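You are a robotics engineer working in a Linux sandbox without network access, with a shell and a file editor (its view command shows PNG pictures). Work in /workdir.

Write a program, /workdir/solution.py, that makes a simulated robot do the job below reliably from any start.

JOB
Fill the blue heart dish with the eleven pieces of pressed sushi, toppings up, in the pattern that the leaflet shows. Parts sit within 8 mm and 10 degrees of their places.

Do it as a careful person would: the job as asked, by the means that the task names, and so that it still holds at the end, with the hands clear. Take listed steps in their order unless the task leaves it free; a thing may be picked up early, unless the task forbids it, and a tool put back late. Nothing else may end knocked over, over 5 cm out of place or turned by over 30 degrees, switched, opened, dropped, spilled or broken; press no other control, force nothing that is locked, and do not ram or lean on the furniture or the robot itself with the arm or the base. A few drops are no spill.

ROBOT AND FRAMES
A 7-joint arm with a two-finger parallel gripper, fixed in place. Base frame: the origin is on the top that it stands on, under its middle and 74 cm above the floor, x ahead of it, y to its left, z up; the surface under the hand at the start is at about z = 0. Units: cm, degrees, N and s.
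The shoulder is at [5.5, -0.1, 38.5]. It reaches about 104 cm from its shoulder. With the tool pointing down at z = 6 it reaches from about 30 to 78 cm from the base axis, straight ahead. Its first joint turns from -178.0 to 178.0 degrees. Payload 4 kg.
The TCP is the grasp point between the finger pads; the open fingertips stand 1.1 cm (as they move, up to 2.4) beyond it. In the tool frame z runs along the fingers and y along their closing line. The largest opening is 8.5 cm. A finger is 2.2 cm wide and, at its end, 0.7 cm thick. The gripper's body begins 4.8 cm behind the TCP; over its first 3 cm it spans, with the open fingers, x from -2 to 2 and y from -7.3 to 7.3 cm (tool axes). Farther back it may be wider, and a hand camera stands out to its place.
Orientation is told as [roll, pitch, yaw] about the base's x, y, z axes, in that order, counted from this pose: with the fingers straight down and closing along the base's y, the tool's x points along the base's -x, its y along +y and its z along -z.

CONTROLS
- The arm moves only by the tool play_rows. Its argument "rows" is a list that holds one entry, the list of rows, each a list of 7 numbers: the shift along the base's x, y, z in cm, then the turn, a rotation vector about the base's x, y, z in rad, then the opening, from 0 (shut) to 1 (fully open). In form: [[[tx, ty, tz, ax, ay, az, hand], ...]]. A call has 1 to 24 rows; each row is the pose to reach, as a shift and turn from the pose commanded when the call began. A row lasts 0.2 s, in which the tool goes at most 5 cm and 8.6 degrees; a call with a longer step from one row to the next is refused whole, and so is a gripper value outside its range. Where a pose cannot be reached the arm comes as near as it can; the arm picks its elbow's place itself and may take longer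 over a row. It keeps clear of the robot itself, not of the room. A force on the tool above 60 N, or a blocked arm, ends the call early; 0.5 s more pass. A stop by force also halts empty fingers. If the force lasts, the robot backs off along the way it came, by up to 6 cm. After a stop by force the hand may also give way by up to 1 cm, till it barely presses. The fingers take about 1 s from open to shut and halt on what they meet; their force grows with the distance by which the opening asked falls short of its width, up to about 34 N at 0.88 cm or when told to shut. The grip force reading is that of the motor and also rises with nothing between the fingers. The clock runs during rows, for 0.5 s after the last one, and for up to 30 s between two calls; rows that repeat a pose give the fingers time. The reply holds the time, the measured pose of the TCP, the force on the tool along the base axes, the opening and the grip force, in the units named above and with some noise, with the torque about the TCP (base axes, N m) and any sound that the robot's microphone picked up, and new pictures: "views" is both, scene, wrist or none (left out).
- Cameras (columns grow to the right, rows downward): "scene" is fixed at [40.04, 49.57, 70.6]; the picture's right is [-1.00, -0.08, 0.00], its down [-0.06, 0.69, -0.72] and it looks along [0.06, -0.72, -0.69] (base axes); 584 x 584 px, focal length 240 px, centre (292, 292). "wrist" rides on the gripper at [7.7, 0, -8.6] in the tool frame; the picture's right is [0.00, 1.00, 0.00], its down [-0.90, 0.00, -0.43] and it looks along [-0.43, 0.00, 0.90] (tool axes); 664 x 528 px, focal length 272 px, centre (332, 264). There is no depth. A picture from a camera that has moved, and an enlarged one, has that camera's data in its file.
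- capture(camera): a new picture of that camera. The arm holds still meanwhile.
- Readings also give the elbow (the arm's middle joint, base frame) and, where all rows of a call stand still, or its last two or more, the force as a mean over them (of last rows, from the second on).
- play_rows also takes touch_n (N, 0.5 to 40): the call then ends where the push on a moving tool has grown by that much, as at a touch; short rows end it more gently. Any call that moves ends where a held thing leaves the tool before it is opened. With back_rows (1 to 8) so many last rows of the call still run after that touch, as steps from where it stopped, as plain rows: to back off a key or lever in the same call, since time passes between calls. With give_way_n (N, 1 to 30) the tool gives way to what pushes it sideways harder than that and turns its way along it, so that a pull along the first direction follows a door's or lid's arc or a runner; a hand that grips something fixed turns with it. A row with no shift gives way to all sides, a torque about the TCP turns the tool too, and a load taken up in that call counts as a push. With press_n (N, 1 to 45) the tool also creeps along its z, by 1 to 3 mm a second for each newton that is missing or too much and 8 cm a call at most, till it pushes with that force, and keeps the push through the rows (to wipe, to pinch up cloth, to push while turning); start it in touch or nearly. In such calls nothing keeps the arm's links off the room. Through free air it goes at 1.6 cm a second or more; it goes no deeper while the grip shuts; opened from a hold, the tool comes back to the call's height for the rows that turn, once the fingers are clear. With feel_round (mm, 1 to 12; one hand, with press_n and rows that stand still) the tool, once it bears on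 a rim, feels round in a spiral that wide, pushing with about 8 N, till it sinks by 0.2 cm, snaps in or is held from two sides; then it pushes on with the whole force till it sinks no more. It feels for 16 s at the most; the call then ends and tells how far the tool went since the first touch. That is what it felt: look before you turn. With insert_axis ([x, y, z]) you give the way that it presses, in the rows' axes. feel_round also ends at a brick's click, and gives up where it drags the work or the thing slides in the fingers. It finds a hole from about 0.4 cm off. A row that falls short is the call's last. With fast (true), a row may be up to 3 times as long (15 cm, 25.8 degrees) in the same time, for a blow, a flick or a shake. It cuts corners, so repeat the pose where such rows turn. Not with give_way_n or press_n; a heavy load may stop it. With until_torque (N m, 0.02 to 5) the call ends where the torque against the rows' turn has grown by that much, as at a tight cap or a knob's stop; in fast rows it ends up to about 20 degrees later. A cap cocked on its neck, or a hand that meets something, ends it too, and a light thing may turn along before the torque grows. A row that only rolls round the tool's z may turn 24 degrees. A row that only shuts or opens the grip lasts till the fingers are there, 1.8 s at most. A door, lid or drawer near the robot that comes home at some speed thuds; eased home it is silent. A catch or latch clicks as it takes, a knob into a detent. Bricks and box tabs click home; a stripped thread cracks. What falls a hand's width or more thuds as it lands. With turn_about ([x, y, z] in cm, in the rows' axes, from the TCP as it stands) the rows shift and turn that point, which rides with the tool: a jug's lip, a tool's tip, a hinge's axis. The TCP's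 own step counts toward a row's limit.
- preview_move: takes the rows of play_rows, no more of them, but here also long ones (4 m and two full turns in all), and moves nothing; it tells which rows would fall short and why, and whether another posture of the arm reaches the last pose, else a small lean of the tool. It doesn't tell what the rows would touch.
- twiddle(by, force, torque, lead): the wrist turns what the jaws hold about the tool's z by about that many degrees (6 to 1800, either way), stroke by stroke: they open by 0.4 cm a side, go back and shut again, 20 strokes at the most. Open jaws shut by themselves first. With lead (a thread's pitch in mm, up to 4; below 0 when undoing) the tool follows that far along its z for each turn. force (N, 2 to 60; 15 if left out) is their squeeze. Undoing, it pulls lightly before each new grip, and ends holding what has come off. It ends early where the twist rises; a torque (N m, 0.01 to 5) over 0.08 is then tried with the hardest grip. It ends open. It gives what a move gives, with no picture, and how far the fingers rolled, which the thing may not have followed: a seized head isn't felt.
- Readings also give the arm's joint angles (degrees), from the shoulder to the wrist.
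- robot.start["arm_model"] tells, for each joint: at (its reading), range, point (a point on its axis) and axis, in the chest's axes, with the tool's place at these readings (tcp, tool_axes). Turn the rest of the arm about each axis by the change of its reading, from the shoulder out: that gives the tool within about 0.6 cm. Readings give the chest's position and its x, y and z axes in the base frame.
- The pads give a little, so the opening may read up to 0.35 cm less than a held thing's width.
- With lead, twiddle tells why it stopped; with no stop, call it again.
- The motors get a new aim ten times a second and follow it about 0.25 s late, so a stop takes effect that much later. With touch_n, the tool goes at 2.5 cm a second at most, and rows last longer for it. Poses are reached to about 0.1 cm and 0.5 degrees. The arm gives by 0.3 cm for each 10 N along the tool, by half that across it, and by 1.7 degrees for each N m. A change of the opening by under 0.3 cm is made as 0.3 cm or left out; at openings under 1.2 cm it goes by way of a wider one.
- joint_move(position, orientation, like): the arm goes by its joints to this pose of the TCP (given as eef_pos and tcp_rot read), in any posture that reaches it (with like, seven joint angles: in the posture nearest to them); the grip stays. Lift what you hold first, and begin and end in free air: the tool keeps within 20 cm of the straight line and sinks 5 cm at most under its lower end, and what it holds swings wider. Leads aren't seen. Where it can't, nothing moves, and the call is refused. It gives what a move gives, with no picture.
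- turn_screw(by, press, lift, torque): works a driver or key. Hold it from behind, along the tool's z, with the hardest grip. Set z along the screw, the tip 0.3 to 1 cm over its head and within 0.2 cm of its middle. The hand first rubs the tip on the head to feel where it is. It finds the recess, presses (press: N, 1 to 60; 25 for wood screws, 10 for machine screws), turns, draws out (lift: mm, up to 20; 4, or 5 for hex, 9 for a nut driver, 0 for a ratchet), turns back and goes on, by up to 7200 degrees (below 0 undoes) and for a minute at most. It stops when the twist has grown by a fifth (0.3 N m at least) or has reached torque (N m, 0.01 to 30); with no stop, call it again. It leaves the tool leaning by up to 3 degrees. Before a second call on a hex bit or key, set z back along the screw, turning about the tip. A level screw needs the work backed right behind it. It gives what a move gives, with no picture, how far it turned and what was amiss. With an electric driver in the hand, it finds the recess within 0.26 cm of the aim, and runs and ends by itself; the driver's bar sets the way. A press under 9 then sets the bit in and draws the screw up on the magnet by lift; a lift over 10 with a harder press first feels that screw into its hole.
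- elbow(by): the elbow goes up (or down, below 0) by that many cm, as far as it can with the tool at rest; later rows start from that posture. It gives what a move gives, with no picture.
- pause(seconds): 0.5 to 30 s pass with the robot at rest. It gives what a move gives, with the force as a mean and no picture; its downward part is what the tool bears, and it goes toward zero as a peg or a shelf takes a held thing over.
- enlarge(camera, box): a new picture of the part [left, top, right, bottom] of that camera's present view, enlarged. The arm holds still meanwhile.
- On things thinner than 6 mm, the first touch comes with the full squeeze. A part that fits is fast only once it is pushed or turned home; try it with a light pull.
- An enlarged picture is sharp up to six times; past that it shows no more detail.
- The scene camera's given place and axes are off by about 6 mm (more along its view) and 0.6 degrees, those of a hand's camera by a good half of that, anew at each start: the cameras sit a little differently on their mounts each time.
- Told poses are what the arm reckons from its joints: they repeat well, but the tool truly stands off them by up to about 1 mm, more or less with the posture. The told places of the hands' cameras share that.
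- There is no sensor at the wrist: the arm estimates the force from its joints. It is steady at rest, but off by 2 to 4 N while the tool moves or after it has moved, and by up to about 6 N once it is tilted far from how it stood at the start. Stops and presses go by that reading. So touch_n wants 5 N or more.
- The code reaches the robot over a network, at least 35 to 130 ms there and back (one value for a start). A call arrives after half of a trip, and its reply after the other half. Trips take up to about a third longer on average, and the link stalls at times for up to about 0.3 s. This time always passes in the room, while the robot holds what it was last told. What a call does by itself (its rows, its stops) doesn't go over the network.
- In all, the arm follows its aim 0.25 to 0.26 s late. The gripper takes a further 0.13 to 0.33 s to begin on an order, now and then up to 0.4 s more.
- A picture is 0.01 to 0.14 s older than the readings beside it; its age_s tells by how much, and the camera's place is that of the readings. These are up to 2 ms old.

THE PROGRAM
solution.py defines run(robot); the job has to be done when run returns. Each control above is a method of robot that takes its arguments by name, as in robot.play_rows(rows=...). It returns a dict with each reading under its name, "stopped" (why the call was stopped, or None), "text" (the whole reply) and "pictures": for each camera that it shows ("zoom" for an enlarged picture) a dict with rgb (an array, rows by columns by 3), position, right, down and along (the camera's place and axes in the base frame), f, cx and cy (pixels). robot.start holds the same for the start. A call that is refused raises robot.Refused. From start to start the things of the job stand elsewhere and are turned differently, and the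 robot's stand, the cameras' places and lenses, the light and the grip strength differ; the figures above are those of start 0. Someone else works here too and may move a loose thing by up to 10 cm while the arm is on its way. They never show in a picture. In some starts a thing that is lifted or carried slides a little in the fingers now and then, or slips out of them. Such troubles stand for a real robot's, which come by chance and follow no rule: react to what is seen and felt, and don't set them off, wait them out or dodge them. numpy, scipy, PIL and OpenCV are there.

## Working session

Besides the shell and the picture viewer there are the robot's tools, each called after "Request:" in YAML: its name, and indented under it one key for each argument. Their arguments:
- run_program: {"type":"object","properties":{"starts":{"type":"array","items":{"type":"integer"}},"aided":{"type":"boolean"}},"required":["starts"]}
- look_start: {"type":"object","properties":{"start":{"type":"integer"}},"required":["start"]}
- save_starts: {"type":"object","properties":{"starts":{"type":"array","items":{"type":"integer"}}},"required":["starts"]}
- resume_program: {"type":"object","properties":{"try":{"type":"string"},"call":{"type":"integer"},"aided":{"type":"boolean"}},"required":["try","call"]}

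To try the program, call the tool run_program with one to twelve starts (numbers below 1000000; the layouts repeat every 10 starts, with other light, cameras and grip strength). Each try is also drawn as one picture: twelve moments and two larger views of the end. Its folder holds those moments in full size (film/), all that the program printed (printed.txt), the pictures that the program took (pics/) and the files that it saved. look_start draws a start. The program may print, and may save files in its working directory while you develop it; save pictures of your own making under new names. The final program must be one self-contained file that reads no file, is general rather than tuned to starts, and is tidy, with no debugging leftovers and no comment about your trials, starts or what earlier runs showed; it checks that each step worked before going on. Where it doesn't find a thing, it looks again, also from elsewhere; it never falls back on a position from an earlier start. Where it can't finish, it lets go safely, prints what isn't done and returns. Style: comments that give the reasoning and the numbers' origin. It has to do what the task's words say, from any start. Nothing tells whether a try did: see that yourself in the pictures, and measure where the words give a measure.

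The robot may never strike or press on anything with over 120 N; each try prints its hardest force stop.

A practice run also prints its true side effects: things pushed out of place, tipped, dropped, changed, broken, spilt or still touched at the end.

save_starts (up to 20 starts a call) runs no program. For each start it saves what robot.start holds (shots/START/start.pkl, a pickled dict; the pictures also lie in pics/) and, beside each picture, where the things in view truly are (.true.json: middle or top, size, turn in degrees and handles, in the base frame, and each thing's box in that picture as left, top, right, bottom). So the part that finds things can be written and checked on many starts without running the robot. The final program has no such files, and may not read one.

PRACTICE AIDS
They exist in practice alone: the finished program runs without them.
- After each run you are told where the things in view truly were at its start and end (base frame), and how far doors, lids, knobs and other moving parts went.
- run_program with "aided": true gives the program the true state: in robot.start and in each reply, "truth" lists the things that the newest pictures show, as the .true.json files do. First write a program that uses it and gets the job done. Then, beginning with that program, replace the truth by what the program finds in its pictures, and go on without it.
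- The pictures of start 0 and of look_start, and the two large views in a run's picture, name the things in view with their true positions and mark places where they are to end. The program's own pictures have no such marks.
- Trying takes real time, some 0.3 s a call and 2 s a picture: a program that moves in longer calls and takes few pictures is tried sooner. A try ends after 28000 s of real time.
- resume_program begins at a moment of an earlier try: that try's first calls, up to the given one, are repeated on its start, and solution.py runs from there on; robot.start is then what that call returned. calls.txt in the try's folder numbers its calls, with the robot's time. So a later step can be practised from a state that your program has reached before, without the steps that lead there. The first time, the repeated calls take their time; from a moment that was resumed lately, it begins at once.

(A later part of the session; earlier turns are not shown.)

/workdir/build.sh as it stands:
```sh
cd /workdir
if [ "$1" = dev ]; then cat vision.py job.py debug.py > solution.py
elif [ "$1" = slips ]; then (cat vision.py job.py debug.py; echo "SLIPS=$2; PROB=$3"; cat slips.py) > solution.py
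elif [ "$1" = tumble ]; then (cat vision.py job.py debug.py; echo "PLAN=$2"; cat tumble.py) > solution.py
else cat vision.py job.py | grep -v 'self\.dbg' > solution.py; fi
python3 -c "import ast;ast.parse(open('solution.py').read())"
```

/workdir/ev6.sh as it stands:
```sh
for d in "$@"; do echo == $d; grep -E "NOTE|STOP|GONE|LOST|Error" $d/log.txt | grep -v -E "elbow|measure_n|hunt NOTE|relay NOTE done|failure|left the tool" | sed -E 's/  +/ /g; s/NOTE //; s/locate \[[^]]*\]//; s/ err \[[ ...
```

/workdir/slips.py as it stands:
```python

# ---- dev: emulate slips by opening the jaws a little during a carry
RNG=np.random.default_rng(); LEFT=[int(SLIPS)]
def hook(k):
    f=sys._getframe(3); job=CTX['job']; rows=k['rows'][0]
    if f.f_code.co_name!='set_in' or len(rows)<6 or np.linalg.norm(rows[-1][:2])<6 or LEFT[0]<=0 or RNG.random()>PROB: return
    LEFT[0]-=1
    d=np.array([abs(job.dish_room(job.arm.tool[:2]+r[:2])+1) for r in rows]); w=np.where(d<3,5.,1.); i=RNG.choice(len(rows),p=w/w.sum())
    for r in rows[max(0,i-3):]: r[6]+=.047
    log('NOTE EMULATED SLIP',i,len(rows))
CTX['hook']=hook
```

```bash
cd /workdir && sed -n 1,260p vision.py
```

```text
"""Fills the heart dish with the eleven pieces of sushi, in the leaflet's pattern and order.

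All measuring is done with the wrist camera, whose true mount is first found from the dish. Each
piece is measured just before it is picked, again in the hand over its slot, and once more after
it is let go. A piece that is not where it should be is searched for, stood up on a tray if it
has fallen over, and fetched anew. Units are cm and degrees.
"""
from collections import namedtuple
from contextlib import suppress
from itertools import chain, combinations, product

import cv2
import numpy as np
from scipy.ndimage import gaussian_filter, gaussian_filter1d, maximum_filter
from scipy.optimize import least_squares, minimize
from scipy.spatial.distance import cdist
from scipy.spatial.transform import Rotation

# ---------------------------------------------------------------- the things

# Sizes of the pieces, the dish and the trays, all of which stand on the table at z = 0.
HEIGHT, SLAB, BEVEL = 2.3, 0.6, 0.12     # a piece, the topping on it, the topping's rounded top edge
OVERHANG = 0.1                           # by how much the topping stands proud of the rice all round
RIM_Z, FLOOR_Z, TRAY_Z = 2.1, 0.8, 0.4
SHAPE = dict(salmon="fan", tuna="fan", cucumber="bar", radish="square", egg="square", nori="square")
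PERIOD = dict(fan=360, bar=180, square=90, dish=360)      # turn after which a shape looks the same

# The toppings' hue (degrees), least saturation and range of brightness. The ranges are wide enough
# for warm and cold light; they only have to tell apart the toppings of one shape.
LOOKS = dict(tuna=(-30, 9, 0.15, 0.35, 1.0), salmon=(9, 55, 0.12, 0.5, 1.0), cucumber=(45, 130, 0.15, 0.2, 1.0),
             egg=(28, 70, 0.15, 0.52, 1.0), radish=(-95, -8, 0.08, 0.33, 1.0), nori=(20, 215, 0.0, 0.0, 0.52))
# Their colours in white light, which serve until a piece of the kind has been seen from close by.
PLAIN_RGB = dict(tuna=(0.82, 0.4, 0.42), salmon=(0.93, 0.62, 0.44), egg=(0.9, 0.78, 0.4), cucumber=(0.52, 0.68, 0.33),
                 radish=(0.8, 0.56, 0.75), nori=(0.2, 0.2, 0.18), rice=(0.75, 0.6, 0.58))
RANDOM = np.random.default_rng(0)


def unit(deg):
    return np.stack([np.cos(np.radians(deg)), np.sin(np.radians(deg))], -1)


def wrap(deg, period=360):
    return (deg + period / 2) % period - period / 2


def turn(v, deg):
    c, s = unit(deg)
    return np.asarray(v, float) @ np.array([[c, s], [-s, c]])


def flat(xy, z, yaw):
    """A pose is x, y, z of a thing's top face, its yaw, and its tilts about the base's x and y."""
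    return np.array([xy[0], xy[1], z, yaw, 0.0, 0.0])


def tilt(pose):
    return np.hypot(pose[4], pose[5])


def place(points, pose):
    """Points of a thing (z = 0 on its top face) in the base frame."""
    local = np.c_[turn(points[:, :2], pose[3]), points[:, 2]]
    return pose[:3] + Rotation.from_rotvec([pose[4], pose[5], 0], degrees=True).apply(local)


# Points along a top edge, their outward normals, and what sort of edge each lies on.
Outline = namedtuple("Outline", "points normals sort")
FREE, SUNK, RIM, SEAM = range(4)  # a piece in the open or between others, the dish, topping on rice


def trace(line, step, sort):
    """Even samples along a closed counter-clockwise line."""
    line = np.vstack([line, line[:1]])
    way = np.r_[0, np.cumsum(np.linalg.norm(np.diff(line, axis=0), axis=1))]
    at = np.linspace(0, way[-1], int(way[-1] / step), endpoint=False)
    points = np.stack([np.interp(at, way, line[:, 0]), np.interp(at, way, line[:, 1]), 0 * at], 1)
    along = np.roll(points, -1, 0) - np.roll(points, 1, 0)
    normals = np.cross(along / np.linalg.norm(along, axis=1, keepdims=True), [0, 0, 1])
    return Outline(points, normals, np.full(len(at), sort))


def rounded(core):
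    """A piece is a convex core grown by its corner radius, 0.49."""
    out = unit(np.arange(0.5, 360))
    return trace(core[np.argmax(out @ core.T, 1)] + 0.49 * out, 0.15, FREE)


# The heart is a 9.9 square (3 x 3 cells of 3.3) with half discs on its +x and +y sides. Its frame
# sits in the square's middle. The rim's outer edge runs 0.57 outside of that figure.
CELL, LOBE = 3.3, 4.95
LOBE_EDGE = [LOBE, 0] + (LOBE + 0.57) * unit(np.linspace(-90, 84.2, 90))
CORNERS = np.array([[1, 1], [-1, 1], [-1, -1], [1, -1]])
OUTLINE = dict(
    square=rounded(CORNERS * [1.05, 1.05]),      # 3.1 x 3.1
    bar=rounded(CORNERS * [2.7, 1.05]),          # 6.4 x 3.1
    # A quarter disc in a 4.7 box, the apex towards -x, -y.
    fan=rounded(np.vstack([[-1.85, -1.85], -2.45 + 4.35 * unit(np.linspace(7.9, 82.1, 40))])),
    dish=trace(np.vstack([[-LOBE - 0.57] * 2, LOBE_EDGE, LOBE_EDGE[::-1, ::-1]]), 0.25, RIM))


def sunk(shape):
    return OUTLINE[shape]._replace(sort=OUTLINE[shape].sort * 0 + SUNK)


def depth_in(shape, pose, xy):
    """How far points lie inside a piece's footprint; below 0 outside of it."""
    points, normals, _ = OUTLINE[shape]
    local = turn(xy - pose[:2], -pose[3])
    return np.min((points * normals).sum(1) - local @ normals[:, :2].T, -1)


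# Points all over a piece, their outward normals times the area each stands for, and which are rice.
Skin = namedtuple("Skin", "points areas rice")


def skin(shape):
    points, normals, _ = (part[::3] for part in OUTLINE[shape])          # 0.45 apart
    grid = np.array(list(product(np.arange(-7, 8) * 0.44, repeat=2)))
    face = np.pad(grid[depth_in(shape, np.zeros(6), grid) > 0.1], ((0, 0), (0, 1)))
    parts = [(face - [0, 0, z], 0 * face + [0, 0, way * 0.44 ** 2]) for z, way in ((0, 1), (HEIGHT, -1))]
    levels = np.r_[0, SLAB / 2, np.linspace(SLAB, HEIGHT, 5)]
    parts += [(points - [0, 0, (a + b) / 2], normals * 0.45 * (b - a)) for a, b in zip(levels, levels[1:])]
    points, areas = map(np.vstack, zip(*parts))
    return Skin(points, areas, points[:, 2] < -SLAB)


SKIN = {shape: skin(shape) for shape in ("fan", "bar", "square")}


# ---------------------------------------------------------------- seeing

CAMERA_AT = np.array([7.7, 0.0, -8.6])           # the wrist camera and its axes in the tool frame
CAMERA_AXES = np.array([[0, 1, 0], [-0.903, 0, -0.43], [-0.43, 0, 0.903]])
PAD_HALF = 1.1                                   # half a finger's width


def fingertip(gap):
    """How far the tips stand beyond the TCP: they swing on 5.67 cm links, 1.1 when fully open."""
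    return np.sqrt(5.67 ** 2 - (gap / 2 - 0.55) ** 2) - 3.22


def lookup(image, pixels):
    return cv2.remap(image, pixels.astype(np.float32), None, cv2.INTER_LINEAR, borderMode=cv2.BORDER_REPLICATE)


def edge_field(image):
    """Each edge as a vector at twice the angle of its normal, and of about one length whatever its
    contrast. Summed along an outline, edges on it add up, and stripes and grain cancel out."""
    gx, gy = (np.atleast_3d(cv2.Sobel(image, -1, k, 1 - k)) / 8 for k in (1, 0))
    field = np.stack([(gx * gx - gy * gy).sum(2), 2 * (gx * gy).sum(2)], -1)
    return field / (np.linalg.norm(field, axis=2, keepdims=True) + 2.5 ** 2)     # less is the camera's noise


class View:
    """A wrist picture. mount is the camera's shift (cm) and turn (degrees) from its told place."""

    def __init__(self, picture, mount, gap):
        self.rgb = np.asarray(picture["rgb"], np.float32) / 255
        self.lab = cv2.cvtColor(self.rgb, cv2.COLOR_RGB2Lab)
        self.f, self.centre = picture["f"], np.array([picture["cx"], picture["cy"]]) - 0.5
        self.eye = np.array(picture["position"], float)
        self.axes = np.array([picture["right"], picture["down"], picture["along"]])
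        self.mount, self.gap = mount, gap

    def project(self, points, mount=None):
        mount = self.mount if mount is None else mount
        q = (points - self.eye) @ self.axes.T - mount[:3]
        q = q + np.cross(np.radians(mount[3:]), q)
        return self.centre + self.f * q[..., :2] / np.maximum(q[..., 2:], 1e-3)

    def rays(self, pixels):
        q = np.c_[(pixels - self.centre) / self.f, np.ones(len(pixels))]
        return (q - np.cross(np.radians(self.mount[3:]), q)) @ self.axes

    def scale(self, point):
        """Pixels per cm at a point."""
        return self.f / max((point - self.eye) @ self.axes[2], 1)

    def inside(self, pixels):
        return ((pixels > 1) & (pixels < np.array(self.rgb.shape[1::-1]) - 2)).all(-1)

    def shows(self, points, blockers=()):
        """Which points are in the picture, and behind neither the gripper nor a (shape, pose)."""
        seen = self.inside(self.project(points))
        eye = CAMERA_AT + self.mount[:3] @ CAMERA_AXES
        ray = CAMERA_AT + (points - self.eye) @ self.axes.T @ CAMERA_AXES - eye
        for x in (PAD_HALF, 0, -PAD_HALF):       # where the ray passes the fingers
            share = (x - eye[0]) / np.minimum(ray[..., 0], -1e-6)
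            beside = np.abs(eye[1] + share * ray[..., 1]) - self.gap / 2
            back = fingertip(self.gap) + 0.1 - (eye[2] + share * ray[..., 2])
            finger = (beside > 0.1) & (back > 0) & (beside < 1.0 + 0.9 * back)
            seen &= (share > 1) | ~(finger | (back > 5))
        for shape, pose in blockers:
            for z in pose[2] - np.array([BEVEL, HEIGHT / 2, HEIGHT]):
                share = (self.eye[2] - z) / (self.eye[2] - points[..., 2:])
                passing = self.eye[:2] + share * (points[..., :2] - self.eye[:2])
                seen &= (share[..., 0] > 0.99) | (depth_in(shape, pose, passing) < -0.05)
        return seen

    def coloured_like(self, kind, pose, burnt=False):
        """Whether the top at a pose has that topping's colour; with burnt, an overexposed one passes."""
        points = OUTLINE[SHAPE[kind]].points
        middle = points.mean(0)
        inner = np.vstack([middle + k * (points - middle) for k in (0.3, 0.55, 0.8)])
        rgb = lookup(self.rgb, self.project(place(inner, pose))[None])[0]
        whiteness = rgb.min(1)           # glare has the lamp's hue, so only the quarter with the least of it counts
        mean = rgb[whiteness <= np.percentile(whiteness, 25)].mean(0)
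        hue, saturation, value = cv2.cvtColor(mean[None, None], cv2.COLOR_RGB2HSV)[0, 0]
        low, high, least, darkest, brightest = LOOKS[kind]
        hue_fits = (hue - low) % 360 <= high - low or (kind == "nori" and saturation < 0.08)
        return darkest <= value <= brightest and (hue_fits and saturation >= least or burnt and value > 0.97)

    def samples(self, shape, pose):
        """The colours that a piece shows: those of its topping and those of its rice."""
        points, areas, rice = SKIN[shape]
        at = place(points, pose)
        out, ray = place(points + areas, pose) - at, self.eye - at
        facing = (out * ray).sum(1) > 0.25 * np.linalg.norm(out, axis=1) * np.linalg.norm(ray, axis=1)
        rgb = lookup(self.rgb, self.project(at)[None])[0]
        return [rgb[facing & self.shows(at) & (rice == part)] for part in (False, True)]

    def search(self, shape, middle, half, z, least=0.4):
        """Scores and poses within half of middle where the shape's outline shows at height z, the best
        first. The picture is redrawn as seen from straight above, and the outline slid over it."""
        points, normals, _ = OUTLINE[shape]
        cell, step = (0.22, 3) if shape == "dish" else (0.16 if half < 20 else 0.2, 6)
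        r = int(np.linalg.norm(points, axis=1).max() / cell) + 1
        ticks = np.arange(-int(half / cell) - r, int(half / cell) + r + 1) * cell
        grid = np.stack([*np.meshgrid(middle[0] + ticks, middle[1] + ticks), np.full((len(ticks),) * 2, z)], -1)
        blur = max(0.5, 0.5 * cell * self.f / (self.eye[2] - z))
        top = lookup(cv2.GaussianBlur(self.lab, (0, 0), blur), self.project(grid))
        if shape == "dish":
            top = 2 * np.clip(6 - top[..., 2], 0, 22)            # blueness alone
        field = cv2.GaussianBlur(edge_field(top) * self.shows(grid)[..., None], (0, 0), 0.8)
        yaws, scores = np.arange(0, PERIOD[shape], step), []
        for yaw in yaws:
            stamp = np.zeros((2 * r + 1, 2 * r + 1, 2), np.float32)
            cols, rows = (np.round(turn(points[:, :2], yaw) / cell).astype(int) + r).T
            angles = np.degrees(np.arctan2(normals[:, 1], normals[:, 0])) + yaw
            np.add.at(stamp, (rows, cols), unit(2 * angles) / len(points))
            scores.append(cv2.matchTemplate(field, stamp, cv2.TM_CCORR))
        best, which = np.max(scores, 0), np.argmax(scores, 0)
        peaks = np.argwhere((best == maximum_filter(best, 9)) & (best > least))
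        peaks = sorted(peaks, key=lambda p: -best[p[0], p[1]])
        return [(best[i, j], flat(grid[i + r, j + r], z, yaws[which[i, j]])) for i, j in peaks]


ACROSS = np.arange(-100, 101) * 0.01             # offsets at which an edge is sought


class Edges:
    """The edges that a view shows near an outline, as a strength at each offset from each point."""

    def __init__(self, view, outline, pose, blockers):
        points, normals, sort = outline
        top = place(points, pose)
        up = place(points + [0, 0, 1], pose) - top
        facing = ((place(points + normals, pose) - top) * (view.eye - top)).sum(1)
        facing /= np.maximum((up * (view.eye - top)).sum(1), 1e-3)
        # Where a side face is turned to the camera, the colour ends at the foot of that face: for a
```

```bash
cd /workdir && sed -n 260,510p vision.py
```

```text
        # Where a side face is turned to the camera, the colour ends at the foot of that face: for a
        # piece at the seam with the rice, for the dish in its own shadow, which is of no use.
        sort = np.where((sort == FREE) & (facing > 0), SEAM, sort)
        points = points - np.outer(np.choose(sort, [BEVEL, BEVEL, 0, SLAB]), [0, 0, 1])
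        seen = view.shows(place(points, pose), blockers) & ((sort != RIM) | (facing < 0.03))
        self.view, self.points = view, points[seen]
        self.dbg = np.nonzero(seen)[0], sort[seen]
        self.strength = np.zeros((seen.sum(), len(ACROSS)))
        self.at = view.project(place(self.points, pose))
        along = view.project(place(self.points + 0.01 * np.cross([0, 0, 1], normals[seen]), pose)) - self.at
        along /= np.linalg.norm(along, axis=1, keepdims=True)
        self.across = turn(along, 90)
        self.scale = view.scale(pose[:3])
        if not seen.any():
            return
        grid = self.at[:, None] + self.scale * ACROSS[:, None] * self.across[:, None]
        profile = np.mean([lookup(view.lab, grid + self.scale * k * along[:, None])
                           for k in np.linspace(-0.06, 0.06, 5)], 0)
        blur = max(0.025, 0.8 / self.scale) / 0.01
        profile = np.dstack([profile, np.linalg.norm(profile[..., 1:], axis=2)])
        light, red, yellow, chroma = np.moveaxis(gaussian_filter1d(profile, blur, axis=1, order=1) * blur, 2, 0)
        # Any change of colour may be a piece's edge. But rice is paler than each topping, and at the
        # rim blue gives way to the table's yellow: that tells these edges from others beside them.
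        change = np.sqrt(light ** 2 + red ** 2 + yellow ** 2)
        slope = np.choose(sort[seen][:, None], [change, change, 2 * yellow, 0.4 * light - 0.7 * chroma]).clip(0)
        peak = (slope == maximum_filter(slope, (1, 5))) & view.inside(grid)
        self.strength = peak * slope ** 2 / (slope ** 2 + 2.0 ** 2)          # grain stays under 2 Lab units

    def offsets(self, pose, mount=None):
        return ((self.view.project(place(self.points, pose), mount) - self.at) * self.across).sum(1) / self.scale

    def support(self, pose):
        """The share of the outline that has an edge right on it. A scrap of outline proves little."""
        near = match(self.strength, self.offsets(pose), max(0.06, 1.3 / self.scale))[2]
        return near.sum() / max(len(near), 40)


def match(strength, offsets, width):
    """For each point: the offset of the edge within about width of it, its weight, and its nearness."""
    weight = strength * np.exp(-0.5 * ((ACROSS - offsets[:, None]) / width) ** 2)
    total = weight.sum(1)
    return weight @ ACROSS / (total + 1e-9), total / (total + 0.15), weight.max(1, initial=0)


GUESSES = RANDOM.uniform(-2, 2, (4000, 6))


def snap(views, outline, pose, spread, blockers=()):
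    """Fits an outline to the edges in the views; returns its pose and its median support in them.

    spread says how far the pose may be off: one figure for each entry, or rows of directions.
    Guesses within twice that pick the right edges, and least squares on those edges does the rest."""
    free = np.diag(spread)[np.nonzero(spread)[0]] if np.ndim(spread) == 1 else np.asarray(spread)
    moved = np.zeros(len(free))
    for widths in ((0.1, 0.08, 0.06, 0.05, 0.04, 0.04), (0.05, 0.04, 0.04)):
        sets = [Edges(view, outline, pose, blockers) for view in views]
        slopes = np.vstack([np.stack([e.offsets(pose + 0.01 * d) / 0.01 for d in free], 1) for e in sets])
        strength = np.vstack([e.strength for e in sets])
        if len(strength) < 10:
            return pose, 0.0
        starts = np.zeros((1, len(free)))
        if not moved.any():
            wide = gaussian_filter1d(maximum_filter(strength, (1, 11)), 5, axis=1)
            guesses = GUESSES[:, :len(free)]
            cells = np.clip(np.round(guesses @ slopes.T / 0.01).astype(int) + len(ACROSS) // 2, 0, len(ACROSS) - 1)
            merit = wide[np.arange(len(wide)), cells].mean(1) - 0.004 * (guesses ** 2).sum(1)
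            starts = guesses[np.argsort(-merit)[:6]]
        results = []
        for x in starts:
            for width in widths:
                target, weight, near = match(strength, slopes @ x, width)
                weighted = slopes.T * weight / (4 * width) ** 2      # neighbouring points share their errors
                x = np.linalg.solve(np.eye(len(x)) + weighted @ slopes, weighted @ target - moved)
            results.append((near.mean() - 0.004 * x @ x, x))
        x = max(results, key=lambda result: result[0])[1]
        pose, moved = pose + x @ free, moved + x
    return pose, np.median([e.support(pose) for e in sets])


def fit_mount(views, dish):
    """The camera mount and the dish's pose that make all views of the dish agree, and the worst misfit."""
    found = []
    for view in views:
        for _, start in view.search("dish", dish[:2], 1.5, RIM_Z)[:1]:
            own, support = snap([view], OUTLINE["dish"], start, [0.25, 0.25, 0.5, 1.5, 0.3, 0.3])
            edges = Edges(view, OUTLINE["dish"], own, ())
            target, weight, _ = match(edges.strength, edges.offsets(own), 0.04)
            if support > 0.7 and len(weight) > 80:
                found.append((edges, target, np.sqrt(weight / weight.sum())))

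    def misfits(x, chosen):
        return [(e.offsets(flat(x, RIM_Z, x[2]), x[3:]) - target) * weight for e, target, weight in chosen]

    def fit(chosen):
        # A view is good to some 0.015 cm; the mount is off by some 0.4 cm and 0.4 degrees.
        x = least_squares(lambda x: np.concatenate([m / 0.015 for m in misfits(x, chosen)] + [x[3:] / 0.4]),
                          np.r_[dish[[0, 1, 3]], np.zeros(6)]).x
        return x[3:], flat(x, RIM_Z, x[2]), max(map(np.linalg.norm, misfits(x, chosen)))

    # Glare on the rim can spoil a view, so one may be left out; but all of them count if they agree.
    fits = [fit(chosen) for count in (len(views), len(views) - 1) for chosen in combinations(found, count)]
    return min(fits, key=lambda result: max(result[2], 0.03), default=(None, None, np.inf))


def find_leaflet(views):
    """The leaflet's plane (a normal towards the robot, and its offset) from print that two views share, or None."""
    sift, features, points = cv2.SIFT_create(), [], []
    for view in views:
        keys, marks = sift.detectAndCompute((view.lab[..., 0] * 2.55).astype(np.uint8), None)
        if len(keys) > 1:
            features.append((view.eye + view.mount[:3] @ view.axes, view.rays(cv2.KeyPoint_convert(keys)), marks))
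    for (eye, rays, marks), (eye2, rays2, marks2) in combinations(features, 2):
        for best, second in cv2.BFMatcher().knnMatch(marks, marks2, k=2):
            if best.distance < 0.75 * second.distance:
                pair = np.c_[rays[best.queryIdx], -rays2[best.trainIdx]]
                way, miss = np.linalg.lstsq(pair, eye2 - eye, rcond=None)[:2]
                point = eye + way[0] * pair[:, 0]
                if miss.sum() < 0.2 ** 2 and 5 < point[2] < 28:          # the rays meet, above the food
                    points.append(point)
    plane, most = None, 12
    for _ in range(300 if len(points) > most else 0):
        a, b, c = RANDOM.choice(points, 3, replace=False)
        normal = np.cross(b - a, c - a)
        normal *= np.sign(-normal[:2] @ a[:2]) / (np.linalg.norm(normal) + 1e-9)
        count = (np.abs((points - a) @ normal) < 0.4).sum()
        if count > most and 0.2 < normal[2] < 0.7:       # it leans back by some 30 degrees
            plane, most = (normal, normal @ a), count
    return plane


# ---------------------------------------------------------------- finding a fallen piece

# A fallen piece may lie any way up, so it is found by its colours and not by its top's outline.

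def cells(lab):
    return tuple(np.moveaxis(((lab + [0, 64, 64]) / [8, 2, 2]).astype(int).clip(0, 79), -1, 0))


def frequencies(lab):
    counts = np.zeros((13, 80, 80))
    np.add.at(counts, cells(lab), 1 / max(len(lab), 1))
    return gaussian_filter(counts, 0.8, mode="nearest")


def palette(samples):
    """How often each colour may show on a surface that showed these: deeper or paler, in other shade and glare."""
    rgb = RANDOM.choice(np.vstack(samples), 20000).clip(0, 1)
    depth, shade, glare = (RANDOM.uniform(*span, (len(rgb), 1)) for span in ((-0.65, 0.7), (-0.5, 0.5), (0, 0.68)))
    rgb = np.clip(rgb ** np.exp(depth) * np.exp(shade + RANDOM.normal(0, 0.01, rgb.shape)), 0, 1)
    rgb += (1 - rgb) * glare ** 2
    return frequencies(cv2.cvtColor(rgb.astype(np.float32)[None], cv2.COLOR_RGB2Lab)[0])


def graininess(view, scale):
    """From 0 to 1: whether the brightness changes in all directions, as on rice and not on stripes.
    Even overexposed rice changes by 0.2 of its brightness per cm, and toppings by under 0.12."""
    light = cv2.GaussianBlur(view.lab[..., 0], (0, 0), 0.035 * scale)
    gx, gy = (cv2.Sobel(light, -1, k, 1 - k) / 8 * scale for k in (1, 0))
    xx, yy, xy, mean = (cv2.GaussianBlur(m, (0, 0), 0.2 * scale) for m in (gx * gx, gy * gy, gx * gy, light + 10))
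    least = ((xx + yy) / 2 - np.hypot((xx - yy) / 2, xy)) / (0.15 * mean) ** 2
    return least ** 2 / (least ** 2 + 1)


def evidence(view, palettes, kind, known, centre, around):
    """For each pixel, from -1 to 1: whether it is the sought piece's topping, and whether its rice.

    Against that speak the known pieces' own colours where those stand, and the colours of the
    background, which is all that lies further than around from the centre."""
    scale = view.scale(centre)
    lab, grainy = cv2.GaussianBlur(view.lab, (0, 0), 0.04 * scale), graininess(view, scale)
    colour, blank = cells(lab), np.zeros(lab.shape[:2], np.uint8)
    top, rice, other = palettes[kind][colour], palettes["rice"][colour] * grainy, np.zeros(blank.shape)
    apart = cv2.circle(blank.copy(), view.project(centre).astype(int).tolist(), int(around * scale), 1, -1) == 0
    for neighbour, pose in known:
        pixels = view.project(place(1.08 * SKIN[SHAPE[neighbour]].points + [0, 0, 0.1], pose))
        if view.inside(pixels).any():
            mask = cv2.fillConvexPoly(blank.copy(), cv2.convexHull(pixels.astype(np.int32)), 1) > 0
            other = np.maximum(other, mask * np.maximum(rice, palettes[neighbour][colour]))
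            apart &= ~mask
    other += frequencies(lab[apart][::3])[colour] * (1 - 0.7 * grainy) + 2e-5        # no colour is impossible
    return (np.dstack([top - other, rice - other]) / (top + rice + other)[..., None]).astype(np.float32)


def cover(view, shown, shape, tops, frames, thin):
    """For many poses (top's middle, axes as rows): how much of a piece's mean silhouette lies on evidence for it."""
    points, areas, rice = (part[::thin] for part in SKIN[shape])
    shown, ray = lookup(shown, view.project(tops[:, None] + points @ frames)), view.eye - tops
    facing = np.einsum("pij,pj->pi", frames, ray / np.linalg.norm(ray, axis=1, keepdims=True)) @ areas.T
    silhouette = np.linalg.norm(areas, axis=1).sum() / 4
    return (facing.clip(0) * np.where(rice, shown[..., 1], shown[..., 0])).sum(1) / silhouette


def contour(view, field, shape, tops, frames):
    """For many poses: how much of a piece's silhouette and seam lies on edges."""
    points, normals, _ = (part[::3] for part in OUTLINE[shape])
    foot = points - OVERHANG * normals - [0, 0, HEIGHT - BEVEL]
    rings = np.vstack([points - [0, 0, BEVEL], points - [0, 0, SLAB], foot])
    ahead = rings + 0.01 * np.tile(np.cross([0, 0, 1], normals), (3, 1))
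    at, ahead = (view.project(tops[:, None] + line @ frames) for line in (rings, ahead))
    along = (ahead - at) @ [1, 1j] / (0.01 * view.scale(tops.mean(0)))
    ray = np.einsum("pij,pj->pi", frames, view.eye - tops)
    side, top = ray @ normals.T > 0, ray[:, 2:] > 0              # which faces are turned to the camera
    agreement = -(lookup(field, at) @ [1, -1j] * along ** 2).real / np.abs(along).clip(1e-6)
    return (agreement * np.hstack([side != top, side, side == top])).sum(1) / len(points)


def locate(views, maps, shape, centre):
    """The pose near centre in which a piece best fits all views, and how well it covers their evidence:
    0.6 or more for a true pose, about 0 for a false one.

    Random poses are bred in ever smaller steps, and the best survive. The colours find the piece;
    the edges, which are sharper but mislead from afar, have their say in the later rounds."""
    points, scales = SKIN[shape].points, [view.scale(centre) for view in views]
    middle = points.mean(0)
    fields = [edge_field(cv2.GaussianBlur(view.lab, (0, 0), 0.04 * scale) * np.float32(scale / 10))
              for view, scale in zip(views, scales)]

    def blurred(images, cm):
        return [cv2.GaussianBlur(image, (0, 0), cm * scale) for image, scale in zip(images, scales)]

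    def merit(centres, turns, soft, sharp=()):
        frames = turns.as_matrix().transpose(0, 2, 1)
        tops, thin = centres - middle @ frames, 3 if len(centres) > 600 else 1
        total = sum(cover(view, shown, shape, tops, frames, thin) for view, shown in zip(views, soft))
        total += sum(contour(view, field, shape, tops, frames) for view, field in zip(views, sharp))
        lowest = tops[:, 2] + (frames[..., 2] @ points.T).min(1)
        return total / len(views) + lowest.clip(max=0)           # nothing lies in the table

    centres = centre + RANDOM.uniform(-1, 1, (6000, 3)) * [2.5, 2.5, 1.7]
    turns = Rotation.from_quat(RANDOM.normal(size=(6000, 4)))
    for keep, step in zip((80, 60, 40, 30, 20, 12, 8, 6, 4, 3, 2, 1), np.geomspace(0.6, 0.04, 12)):
        soft, sharp = blurred(maps, max(0.12, step / 2)), blurred(fields, max(0.05, step / 2)) if keep <= 20 else ()
        best = np.argsort(-merit(centres, turns, soft, sharp))[:keep]
        for _ in range(3):
            parents = np.repeat(best, 40)
            change = RANDOM.normal(0, step, (len(parents), 6)) * RANDOM.random((len(parents), 1))
            change[::40] = 0             # each parent stays in the running
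            centres = centres[parents] + change[:, :3]
            turns = Rotation.from_rotvec(change[:, 3:] / 1.2) * turns[parents]
            best = merit(centres, turns, soft, sharp).reshape(keep, 40).argmax(1) + 40 * np.arange(keep)
        centres, turns = centres[best], turns[best]
    up = turns[0].apply([0, 0, 1])
    axis, angle = np.array([-up[1], up[0], 0]) / np.hypot(up[0], up[1]), np.degrees(np.arccos(up[2]))
    yaw = (Rotation.from_rotvec(-angle * axis, degrees=True) * turns[0]).as_rotvec(degrees=True)[2]
    # The tilt is good to 9 degrees, so a piece that near to lying on its side or topping is taken to do so.
    angle = next((rest for rest in (90, 180) if abs(angle - rest) < 10), angle)
    pose = np.r_[0, 0, 0, yaw, angle * axis[:2]]
    pose[:3] = centres[0] - place(middle[None], pose)[0]
    return pose, merit(centres, turns, soft)[0]
```

```bash
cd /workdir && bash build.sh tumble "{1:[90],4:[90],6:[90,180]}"
```

```text
(no output)
```

Request:
run_program:
  starts: [152,155,158,159]
  aided: true

```text
start 152: the program ran to its end; ended at 935 s after 545 calls; force stops 0; side effects: none; picture: runs/046_start152/film.png
truly, at the start (base frame, cm): heart dish middle [33.8, -6.7, 1.1], turned -128.0 degrees; salmon sushi fan middle [58.1, 4.0, 1.6], turned -123.0 degrees; salmon sushi fan middle [16.6, -15.1, 1.6], turned -57.0 degrees; tuna sushi fan middle [19.4, -34.0, 1.6], turned -137.0 degrees; tuna sushi fan middle [53.7, 22.4, 1.6], turned -38.0 degrees; cucumber sushi bar middle [52.4, 10.4, 1.6], turned -129.0 degrees; cucumber sushi bar middle [9.9, -23.4, 1.6], turned -51.0 degrees; radish sushi square middle [65.1, 11.9, 1.6], turned -125.0 degrees; radish sushi square middle [27.0, -26.9, 1.6],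 turned -143.0 degrees; egg sushi square middle [46.3, 15.1, 1.6], turned -143.0 degrees; egg sushi square middle [21.3, -21.5, 1.6], turned -125.0 degrees; nori sushi square middle [59.5, 17.4, 1.6], turned -130.0 degrees; steel sushi tray middle [55.7, 13.5, 0.7], turned -133.0 degrees; sushi heart leaflet middle [57.6, -21.4, 13.3], turned -134.0 degrees; napkin middle [68.4, 31.4, 2.3], its own corners [[67.9, 29.7, 0.1], [76.0, 26.1, 0.2], [65.5, 36.9, 5.3], [64.8, 41.2, 0.1]], 15% lying open
truly, at the end (base frame, cm): heart dish middle [33.8, -6.7, 1.1], turned -128.0 degrees; salmon sushi fan middle [31.8, -14.0, 2.0], turned -172.0 degrees; salmon sushi fan middle [40.6, -3.0, 2.0], turned 5.0 degrees; tuna sushi fan middle [36.7, -13.5, 2.0], turned -86.0 degrees; tuna sushi fan middle [41.1, -7.9, 2.0], turned -82.0 degrees; cucumber sushi bar middle [34.6, -2.7, 2.0], turned -173.0 degrees; cucumber sushi bar middle [30.2, -8.4, 2.0], turned -83.0 degrees; radish sushi square middle [58.9, 10.6, 1.6], turned -168.0 degrees; radish sushi square middle [29.6, -3.4, 2.0], turned -83.0 degrees; egg sushi square middle [46.3, 15.1, 1.6], turned -143.0 degrees; egg sushi square middle [21.3, -21.5, 1.6], turned -125.0 degrees; nori sushi square middle [59.5, 17.4, 1.6], turned -130.0 degrees; brown sushi tray middle [17.8, -24.3, 0.7], turned -137.0 degrees; sushi heart leaflet middle [57.6, -21.4, 13.3], turned -134.0 degrees; steel sushi tray middle [55.7, 13.5, 0.7], turned -133.0 degrees
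Stopped: dev: done
Not in place: nori, egg, egg, radish

start 155: the program ran to its end; ended at 901 s after 492 calls; force stops 0; side effects: none; picture: runs/046_start155/film.png
truly, at the start (base frame, cm): heart dish middle [35.1, -8.5, 1.1], turned -131.0 degrees; salmon sushi fan middle [56.3, 4.2, 1.6], turned -128.0 degrees; salmon sushi fan middle [16.2, -15.7, 1.6], turned -55.0 degrees; tuna sushi fan middle [19.6, -34.4, 1.6], turned -135.0 degrees; tuna sushi fan middle [53.6, 22.9, 1.6], turned -43.0 degrees; cucumber sushi bar middle [51.2, 11.1, 1.6], turned -134.0 degrees; cucumber sushi bar middle [9.8, -24.2, 1.6], turned -49.0 degrees; radish sushi square middle [64.0, 11.4, 1.6], turned -130.0 degrees; radish sushi square middle [27.0, -27.1, 1.6], turned -141.0 degrees; egg sushi square middle [45.5, 16.4, 1.6], turned -148.0 degrees; egg sushi square middle [21.1, -21.9, 1.6], turned -123.0 degrees; nori sushi square middle [59.0, 17.4, 1.6], turned -135.0 degrees; sushi heart leaflet middle [55.1, -22.5, 13.3], turned -135.0 degrees; brown sushi tray middle [17.7, -24.8, 0.7], turned -135.0 degrees
truly, at the end (base frame, cm): heart dish middle [35.1, -8.5, 1.1], turned -131.0 degrees; salmon sushi fan middle [32.7, -15.8, 2.0], turned -176.0 degrees; salmon sushi fan middle [41.8, -4.9, 2.0], turned 5.0 degrees; tuna sushi fan middle [42.2, -10.0, 2.0], turned -86.0 degrees; tuna sushi fan middle [37.7, -15.3, 2.0], turned -86.0 degrees; cucumber sushi bar middle [36.0, -4.5, 2.0], turned -176.0 degrees; cucumber sushi bar middle [31.4, -10.0, 2.0], turned -86.0 degrees; radish sushi square middle [31.0, -5.0, 2.0], turned -177.0 degrees; radish sushi square middle [57.6, 10.9, 1.6], turned 12.0 degrees; egg sushi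 square middle [45.5, 16.4, 1.6], turned -148.0 degrees; egg sushi square middle [21.1, -21.9, 1.6], turned -123.0 degrees; nori sushi square middle [59.0, 17.4, 1.6], turned -135.0 degrees; brown sushi tray middle [17.7, -24.8, 0.7], turned -135.0 degrees; sushi heart leaflet middle [55.1, -22.5, 13.3], turned -135.0 degrees; steel sushi tray middle [54.8, 13.9, 0.7], turned -138.0 degrees
Stopped: dev: done
Not in place: nori, egg, egg, radish

start 158: the program ran to its end; ended at 804 s after 481 calls; force stops 0; side effects: none; picture: runs/046_start158/film.png
truly, at the start (base frame, cm): heart dish middle [35.8, -5.2, 1.1], turned -163.0 degrees; salmon sushi fan middle [55.9, 4.1, 1.6], turned -127.0 degrees; salmon sushi fan middle [15.7, -16.3, 1.6], turned -57.0 degrees; tuna sushi fan middle [18.7, -35.1, 1.6], turned -137.0 degrees; tuna sushi fan middle [52.8, 22.7, 1.6], turned -42.0 degrees; cucumber sushi bar middle [50.6, 10.9, 1.6], turned -133.0 degrees; cucumber sushi bar middle [9.1, -24.7, 1.6], turned -51.0 degrees; radish sushi square middle [63.4, 11.4, 1.6], turned -129.0 degrees; radish sushi square middle [26.3, -28.0, 1.6], turned -143.0 degrees; egg sushi square middle [44.9, 16.0, 1.6], turned -147.0 degrees; egg sushi square middle [20.5, -22.6, 1.6], turned -125.0 degrees; nori sushi square middle [58.3, 17.3, 1.6], turned -134.0 degrees; brown sushi tray middle [17.0, -25.5, 0.7], turned -137.0 degrees
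truly, at the end (base frame, cm): heart dish middle [35.8, -5.2, 1.1], turned -163.0 degrees; salmon sushi fan middle [30.0, -10.1, 2.0], turned 153.0 degrees; salmon sushi fan middle [43.4, -6.0, 2.0], turned -29.0 degrees; tuna sushi fan middle [41.0, -10.3, 2.0], turned -119.0 degrees; tuna sushi fan middle [34.4, -12.3, 2.0], turned -117.0 degrees; cucumber sushi bar middle [38.9, -2.4, 2.0], turned 153.0 degrees; cucumber sushi bar middle [31.8, -4.6, 2.0], turned 62.0 degrees; radish sushi square middle [34.3, -0.1, 2.0], turned 151.0 degrees; radish sushi square middle [26.3, -28.0, 1.6], turned -143.0 degrees; egg sushi square middle [44.7, 16.0, 1.6], turned -148.0 degrees; egg sushi square middle [20.5, -22.6, 1.6], turned -125.0 degrees; nori sushi square middle [58.3, 17.3, 1.6], turned -134.0 degrees; brown sushi tray middle [17.0, -25.5, 0.7], turned -137.0 degrees; steel sushi tray middle [54.1, 13.7, 0.7], turned -137.0 degrees; sushi heart leaflet middle [59.0, -21.7, 13.3], turned -135.0 degrees
Stopped: dev: done
Not in place: nori, egg, egg, radish

start 159: the program ran to its end; ended at 800 s after 464 calls; force stops 0; side effects: none; picture: runs/046_start159/film.png
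truly, at the start (base frame, cm): heart dish middle [37.2, -5.1, 1.1], turned -130.0 degrees; salmon sushi fan middle [56.3, 4.3, 1.6], turned -130.0 degrees; salmon sushi fan middle [14.8, -15.5, 1.6], turned -56.0 degrees; tuna sushi fan middle [18.0, -34.2, 1.6], turned -136.0 degrees; tuna sushi fan middle [54.2, 23.1, 1.6], turned -45.0 degrees; cucumber sushi bar middle [51.4, 11.3, 1.6], turned -136.0 degrees; cucumber sushi bar middle [8.3, -23.9, 1.6], turned -50.0 degrees; radish sushi square middle [64.2, 11.3, 1.6], turned -132.0 degrees; radish sushi square middle [25.5, -27.1, 1.6], turned -142.0 degrees; egg sushi square middle [45.9, 16.8, 1.6], turned -150.0 degrees; egg sushi square middle [19.7, -21.7, 1.6], turned -124.0 degrees; nori sushi square middle [59.4, 17.4, 1.6], turned -137.0 degrees; sushi heart leaflet middle [55.6, -23.5, 13.3], turned -136.0 degrees; steel sushi tray middle [55.0, 14.0, 0.7], turned -140.0 degrees; napkin middle [68.4, 31.4, 2.3], its own corners [[67.9, 29.7, 0.1], [76.0, 26.1, 0.2], [65.6, 36.9, 5.3], [64.8, 41.1, 0.1]], 15% lying open
truly, at the end (base frame, cm): heart dish middle [37.2, -5.1, 1.1], turned -130.0 degrees; salmon sushi fan middle [34.9, -12.5, 2.0], turned -175.0 degrees; salmon sushi fan middle [44.0, -1.6, 2.0], turned 4.0 degrees; tuna sushi fan middle [39.9, -11.9, 2.0], turned -85.0 degrees; tuna sushi fan middle [44.5, -6.4, 2.0], turned -84.0 degrees; cucumber sushi bar middle [38.2, -1.1, 2.0], turned -175.0 degrees; cucumber sushi bar middle [33.5, -6.7, 2.0], turned -85.0 degrees; radish sushi square middle [64.2, 11.3, 1.6], turned -132.0 degrees; radish sushi square middle [33.2, -1.6, 2.0], turned -83.0 degrees; egg sushi square middle [45.9, 16.8, 1.6], turned -150.0 degrees;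 egg sushi square middle [19.3, -21.9, 1.6], turned -124.0 degrees; nori sushi square middle [59.4, 17.4, 1.6], turned -137.0 degrees; sushi heart leaflet middle [55.6, -23.5, 13.3], turned -136.0 degrees; brown sushi tray middle [15.9, -24.8, 0.7], turned -136.0 degrees; steel sushi tray middle [55.0, 14.0, 0.7], turned -140.0 degrees
Stopped: dev: done
Not in place: nori, egg, egg, radish
```

```bash
cd /workdir && bash ev6.sh runs/046* | grep -v -E "set_down"
```

```text
== runs/046_start152
#54 TUMBLE salmon 90
#62 relay pick True [ 15.5 -15.6 3. -103. 20. 0. ] gap 4.4 -> 4.4 0.8 N
#68 rolled True [ 57.2 3. 4.5 34.4 -70. 0. ] salmon tilt 0 foot 0.4
#87  merit 0.8 tilt 2 salmon [58.4, 4.9, 1.6] tilt 0
#174 TUMBLE cucumber 90
#191 relay pick True [ 9.3 -23.8 2.7 -141.7 30. 0. ] gap 6.3 -> 6.3 1.0 N
#197 rolled True [ 58.8 4.4 3.5 -145.6 -45. 0. ] cucumb tilt 0 foot 0.4
#222  merit -0.1 tilt 90 radish [65.1, 11.9, 1.6] tilt 0
#234  merit 0.6 tilt 90 cucumb [15.9, -21.0, 1.9] tilt 90
#242 relay pick True [ 16.2 -20.8 2.9 33.2 25. 0.1] gap 6.3 -> 6.3 0.8 N
#246 STOP  4: the force on the tool changed by as much as was aske [62.4, 7.9, 4.6] 6.2 0.1
#264  merit 0.8 tilt 2 cucumb [62.2, 7.1, 1.6] tilt 0
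#319 TUMBLE radish 90
#347 relay pick True [ 64.3 12.3 3.1 147.0 30. 0. ] gap 3.0 -> 3.0 1.1 N
#355 rolled True [ 53.5 11.1 3.7 -137.7 -50. 0. ] radish tilt 80 foot 0.7
#377  merit 0.6 tilt 89 radish [52.8, 10.5, 2.0] tilt 90
#377 TUMBLE radish 180
#387 relay pick True [ 52.2 9.9 3.4 -138.1 25. 0.5] gap 3.0 -> 3.0 1.3 N
#393 rolled True [ 60.4 7.7 3.2 8.1 -55. 0. ] radish tilt 169 foot 0.7
#410  merit 0.7 tilt 180 radish [61.6, 7.9, 1.6] tilt 180
#432 relay pick True [61.4 8.8 3.7 99.0 30. 0. ] gap 2.8 -> 2.7 2.8 N
#438 rolled True [ 56.9 11.2 3.9 -18.6 -55. 0. ] radish tilt 95 foot 0.8
#457  merit 0.6 tilt 90 radish [58.7, 10.6, 2.0] tilt 90
#464 relay pick True [ 59.0 10.3 3.4 -18.0 15. -1.8] gap 3.0 -> 3.0 0.3 N
#470 rolled True [ 60.3 7.7 3.3 8.1 -55. 0. ] radish tilt 20 foot 0.8
#487  merit 0.8 tilt 4 radish [61.1, 7.8, 1.6] tilt 0
#494 relay pick True [61.0 7.6 3.2 8.4 -5. 0. ] gap 3.0 -> 3.0 1.0 N
#500 rolled True [58.7 10.6 3.6 11.4 -5. 0. ] radish tilt 0 foot 0.7
#517  merit 0.8 tilt 4 radish [58.9, 10.6, 1.6] tilt 0
== runs/046_start155
#57 TUMBLE salmon 90
#65 relay pick True [ 15.3 -15.9 3.0 -100.1 20. 0. ] gap 4.4 -> 4.4 0.6 N
#71 rolled True [ 55.5 3.5 4.5 35.1 -70. 0. ] salmon tilt 72 foot 0.2
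#90  merit -0.6 tilt 89 salmon [32.7, -15.8, 2.0] tilt 0
#101  merit 0.8 tilt 0 salmon [59.1, 5.9, 1.6] tilt 0
#179 TUMBLE cucumber 90
#189 relay pick True [ 9.3 -24.3 2.7 -139.2 25. 0. ] gap 6.3 -> 6.3 0.8 N
#197 rolled True [ 50.6 19.6 3.3 174.3 -55. 0. ] egg su tilt 0 foot 0.4
#221  merit -0.2 tilt 90 tuna s [42.2, -10.0, 2.0] tilt 0
#231  merit -0.2 tilt 31 cucumb [51.2, 11.1, 1.6] tilt 0
#244  merit 0.8 tilt 1 cucumb [7.6, -25.7, 1.6] tilt 0
#301 TUMBLE radish 90
#310 relay pick True [ 26.5 -27.5 3.2 -140.0 25. 0. ] gap 3.0 -> 3.0 1.2 N
#317 rolled True [ 52.3 12.2 3.6 -136.1 -55. 0. ] radish tilt 79 foot 1.0
#340  merit 0.6 tilt 90 radish [51.2, 11.3, 2.0] tilt 90
#340 TUMBLE radish 180
#349 relay pick True [ 50.7 10.8 3.3 -134.8 30. 1.8] gap 3.0 -> 3.0 0.6 N
#355 rolled True [ 54.3 13.6 3.1 46.4 -55. 0. ] radish tilt 175 foot 0.9
#374  merit 0.6 tilt 180 radish [55.2, 14.4, 1.6] tilt 180
#381 relay pick True [56.1 15.3 3.5 46.6 30. 0. ] gap 2.8 -> 2.8 1.7 N
#387 rolled True [ 55.6 12.1 3.9 -17.5 -55. 0. ] radish tilt 95 foot 0.8
#404  merit 0.5 tilt 90 radish [57.2, 11.5, 2.0] tilt 90
#411 relay pick True [ 57.9 11.4 3.6 -16.8 25. -0.5] gap 3.0 -> 3.0 1.2 N
#417 rolled True [ 59.1 7.9 3.4 8.4 -50. 0. ] radish tilt 22 foot 0.4
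#434  merit 0.8 tilt 1 radish [60.2, 8.1, 1.6] tilt 0
#441 relay pick True [60.5 8.2 3.1 7.8 10. 0. ] gap 3.0 -> 3.0 1.4 N
#447 rolled True [58. 11. 3.6 12. 10. 0. ] radish tilt 0 foot 0.8
#464  merit 0.7 tilt 3 radish [57.6, 10.9, 1.6] tilt 0
== runs/046_start158
#65 TUMBLE salmon 90
#74 relay pick True [ 14.5 -16.8 3.0 -103.1 25. 0. ] gap 4.4 -> 4.4 1.2 N
#80 rolled True [ 54.3 4.5 4.6 -25.1 -65. 0. ] salmon tilt 0 foot 0.4
#98  merit 0.8 tilt 9 salmon [55.8, 4.6, 1.6] tilt 0
#176 TUMBLE cucumber 90
#185 relay pick True [ 8.6 -24.9 2.7 -140.5 25. 0. ] gap 6.3 -> 6.3 0.1 N
#193 rolled True [ 49.6 19.3 3.3 174.5 -55. 0. ] egg su tilt 0 foot 0.4
#219  merit 0.9 tilt 2 cucumb [6.4, -26.7, 1.6] tilt 0
#274 TUMBLE radish 90
#282 relay pick True [63.6 12.0 3.2 52.1 25. 0. ] gap 3.0 -> 3.0 1.3 N
#289 rolled True [ 51.9 10.5 3.6 163.7 -55. 0. ] radish tilt 79 foot 1.0
#311  merit 0.4 tilt 90 radish [50.5, 10.8, 2.0] tilt 90
#311 TUMBLE radish 180
#322 relay pick True [ 49.8 10.9 3.5 164.8 20. 6.6] gap 3.0 -> 3.0 1.6 N
#328 rolled True [ 61.9 11.2 3.2 11.3 -55. 0. ] radish tilt 165 foot 0.7
#345  merit 0.5 tilt 180 radish [62.7, 11.3, 1.6] tilt 180
#367 relay pick True [ 62.4 12.4 3.6 100.3 30. 0. ] gap 2.8 -> 2.8 1.8 N
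#373 rolled True [ 57.8 6.6 3.9 38.4 -55. 0. ] radish tilt 95 foot 0.9
#393  merit 0.5 tilt 90 radish [59.2, 7.6, 2.0] tilt 90
#400 relay pick True [59.3 7.9 3.5 37.8 15. -0.8] gap 3.0 -> 3.0 0.9 N
#406 rolled True [ 61.9 11.2 3.3 11.3 -55. 0. ] radish tilt 20 foot 0.8
#423  merit 0.8 tilt 5 radish [62.9, 11.3, 1.6] tilt 0
#430 relay pick True [ 62.7 11.2 3.1 102.2 -5. 0. ] gap 3.0 -> 3.0 0.6 N
#436 rolled True [59.2 7.8 3.6 8.4 -5. 0. ] radish tilt 0 foot 0.8
#453  merit 0.8 tilt 6 radish [59.4, 7.7, 1.6] tilt 0
== runs/046_start159
#54 TUMBLE salmon 90
#63 relay pick True [ 14.0 -15.9 3.0 -101.9 25. 0. ] gap 4.4 -> 4.4 0.2 N
#69 rolled True [ 55.1 4.5 4.6 -25.1 -65. 0. ] salmon tilt 0 foot 0.4
#88  merit 0.8 tilt 5 salmon [57.2, 4.3, 1.6] tilt 0
#165 TUMBLE cucumber 90
#178 relay pick True [ 8. -24.2 2.6 -140.2 30. 0. ] gap 6.3 -> 6.3 0.3 N
#186 rolled True [ 50.9 19.6 3.4 174.1 -50. 0. ] egg su tilt 0 foot 0.4
#212  merit 0.9 tilt 2 cucumb [5.2, -26.7, 1.6] tilt 0
#271 TUMBLE radish 90
#280 relay pick True [ 24.7 -27.6 3.2 -142.8 25. 0. ] gap 3.0 -> 3.0 0.2 N
#287 rolled True [ 52.9 10.8 3.6 163.8 -55. 0. ] radish tilt 74 foot 0.8
#309  merit 0.6 tilt 90 radish [51.5, 11.2, 2.0] tilt 90
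#309 TUMBLE radish 180
#318 relay pick True [ 50.8 11.4 3.3 161.3 30. -2.6] gap 3.0 -> 3.0 1.2 N
#324 rolled True [ 56.9 9.9 3.1 41.7 -55. 0. ] radish tilt 175 foot 0.6
#342  merit 0.7 tilt 180 radish [57.8, 10.7, 1.6] tilt 180
#350 relay pick True [58.8 11.5 3.6 42.7 30. 0. ] gap 2.8 -> 2.8 2.5 N
#356 rolled True [ 58.8 6.6 3.9 38.2 -55. 0. ] radish tilt 95 foot 0.7
#376  merit 0.7 tilt 89 radish [60.2, 7.7, 2.0] tilt 90
#383 relay pick True [61.0 7.9 3.4 36.2 25. 3.6 ] gap 3.0 -> 3.0 0.3 N
#389 rolled True [ 56.7 10.6 3.7 11.8 -45. 0. ] radish tilt 20 foot 0.8
#406  merit 0.8 tilt 2 radish [57.4, 10.7, 1.6] tilt 0
#413 relay pick True [ 57.5 10.8 3.0 104.7 5. 0. ] gap 3.0 -> 3.0 0.5 N
#419 rolled True [60.5 7.8 3.6 8.2 5. 0. ] radish tilt 0 foot 0.8
#436  merit 0.7 tilt 3 radish [60.4, 7.8, 1.6] tilt 0
```

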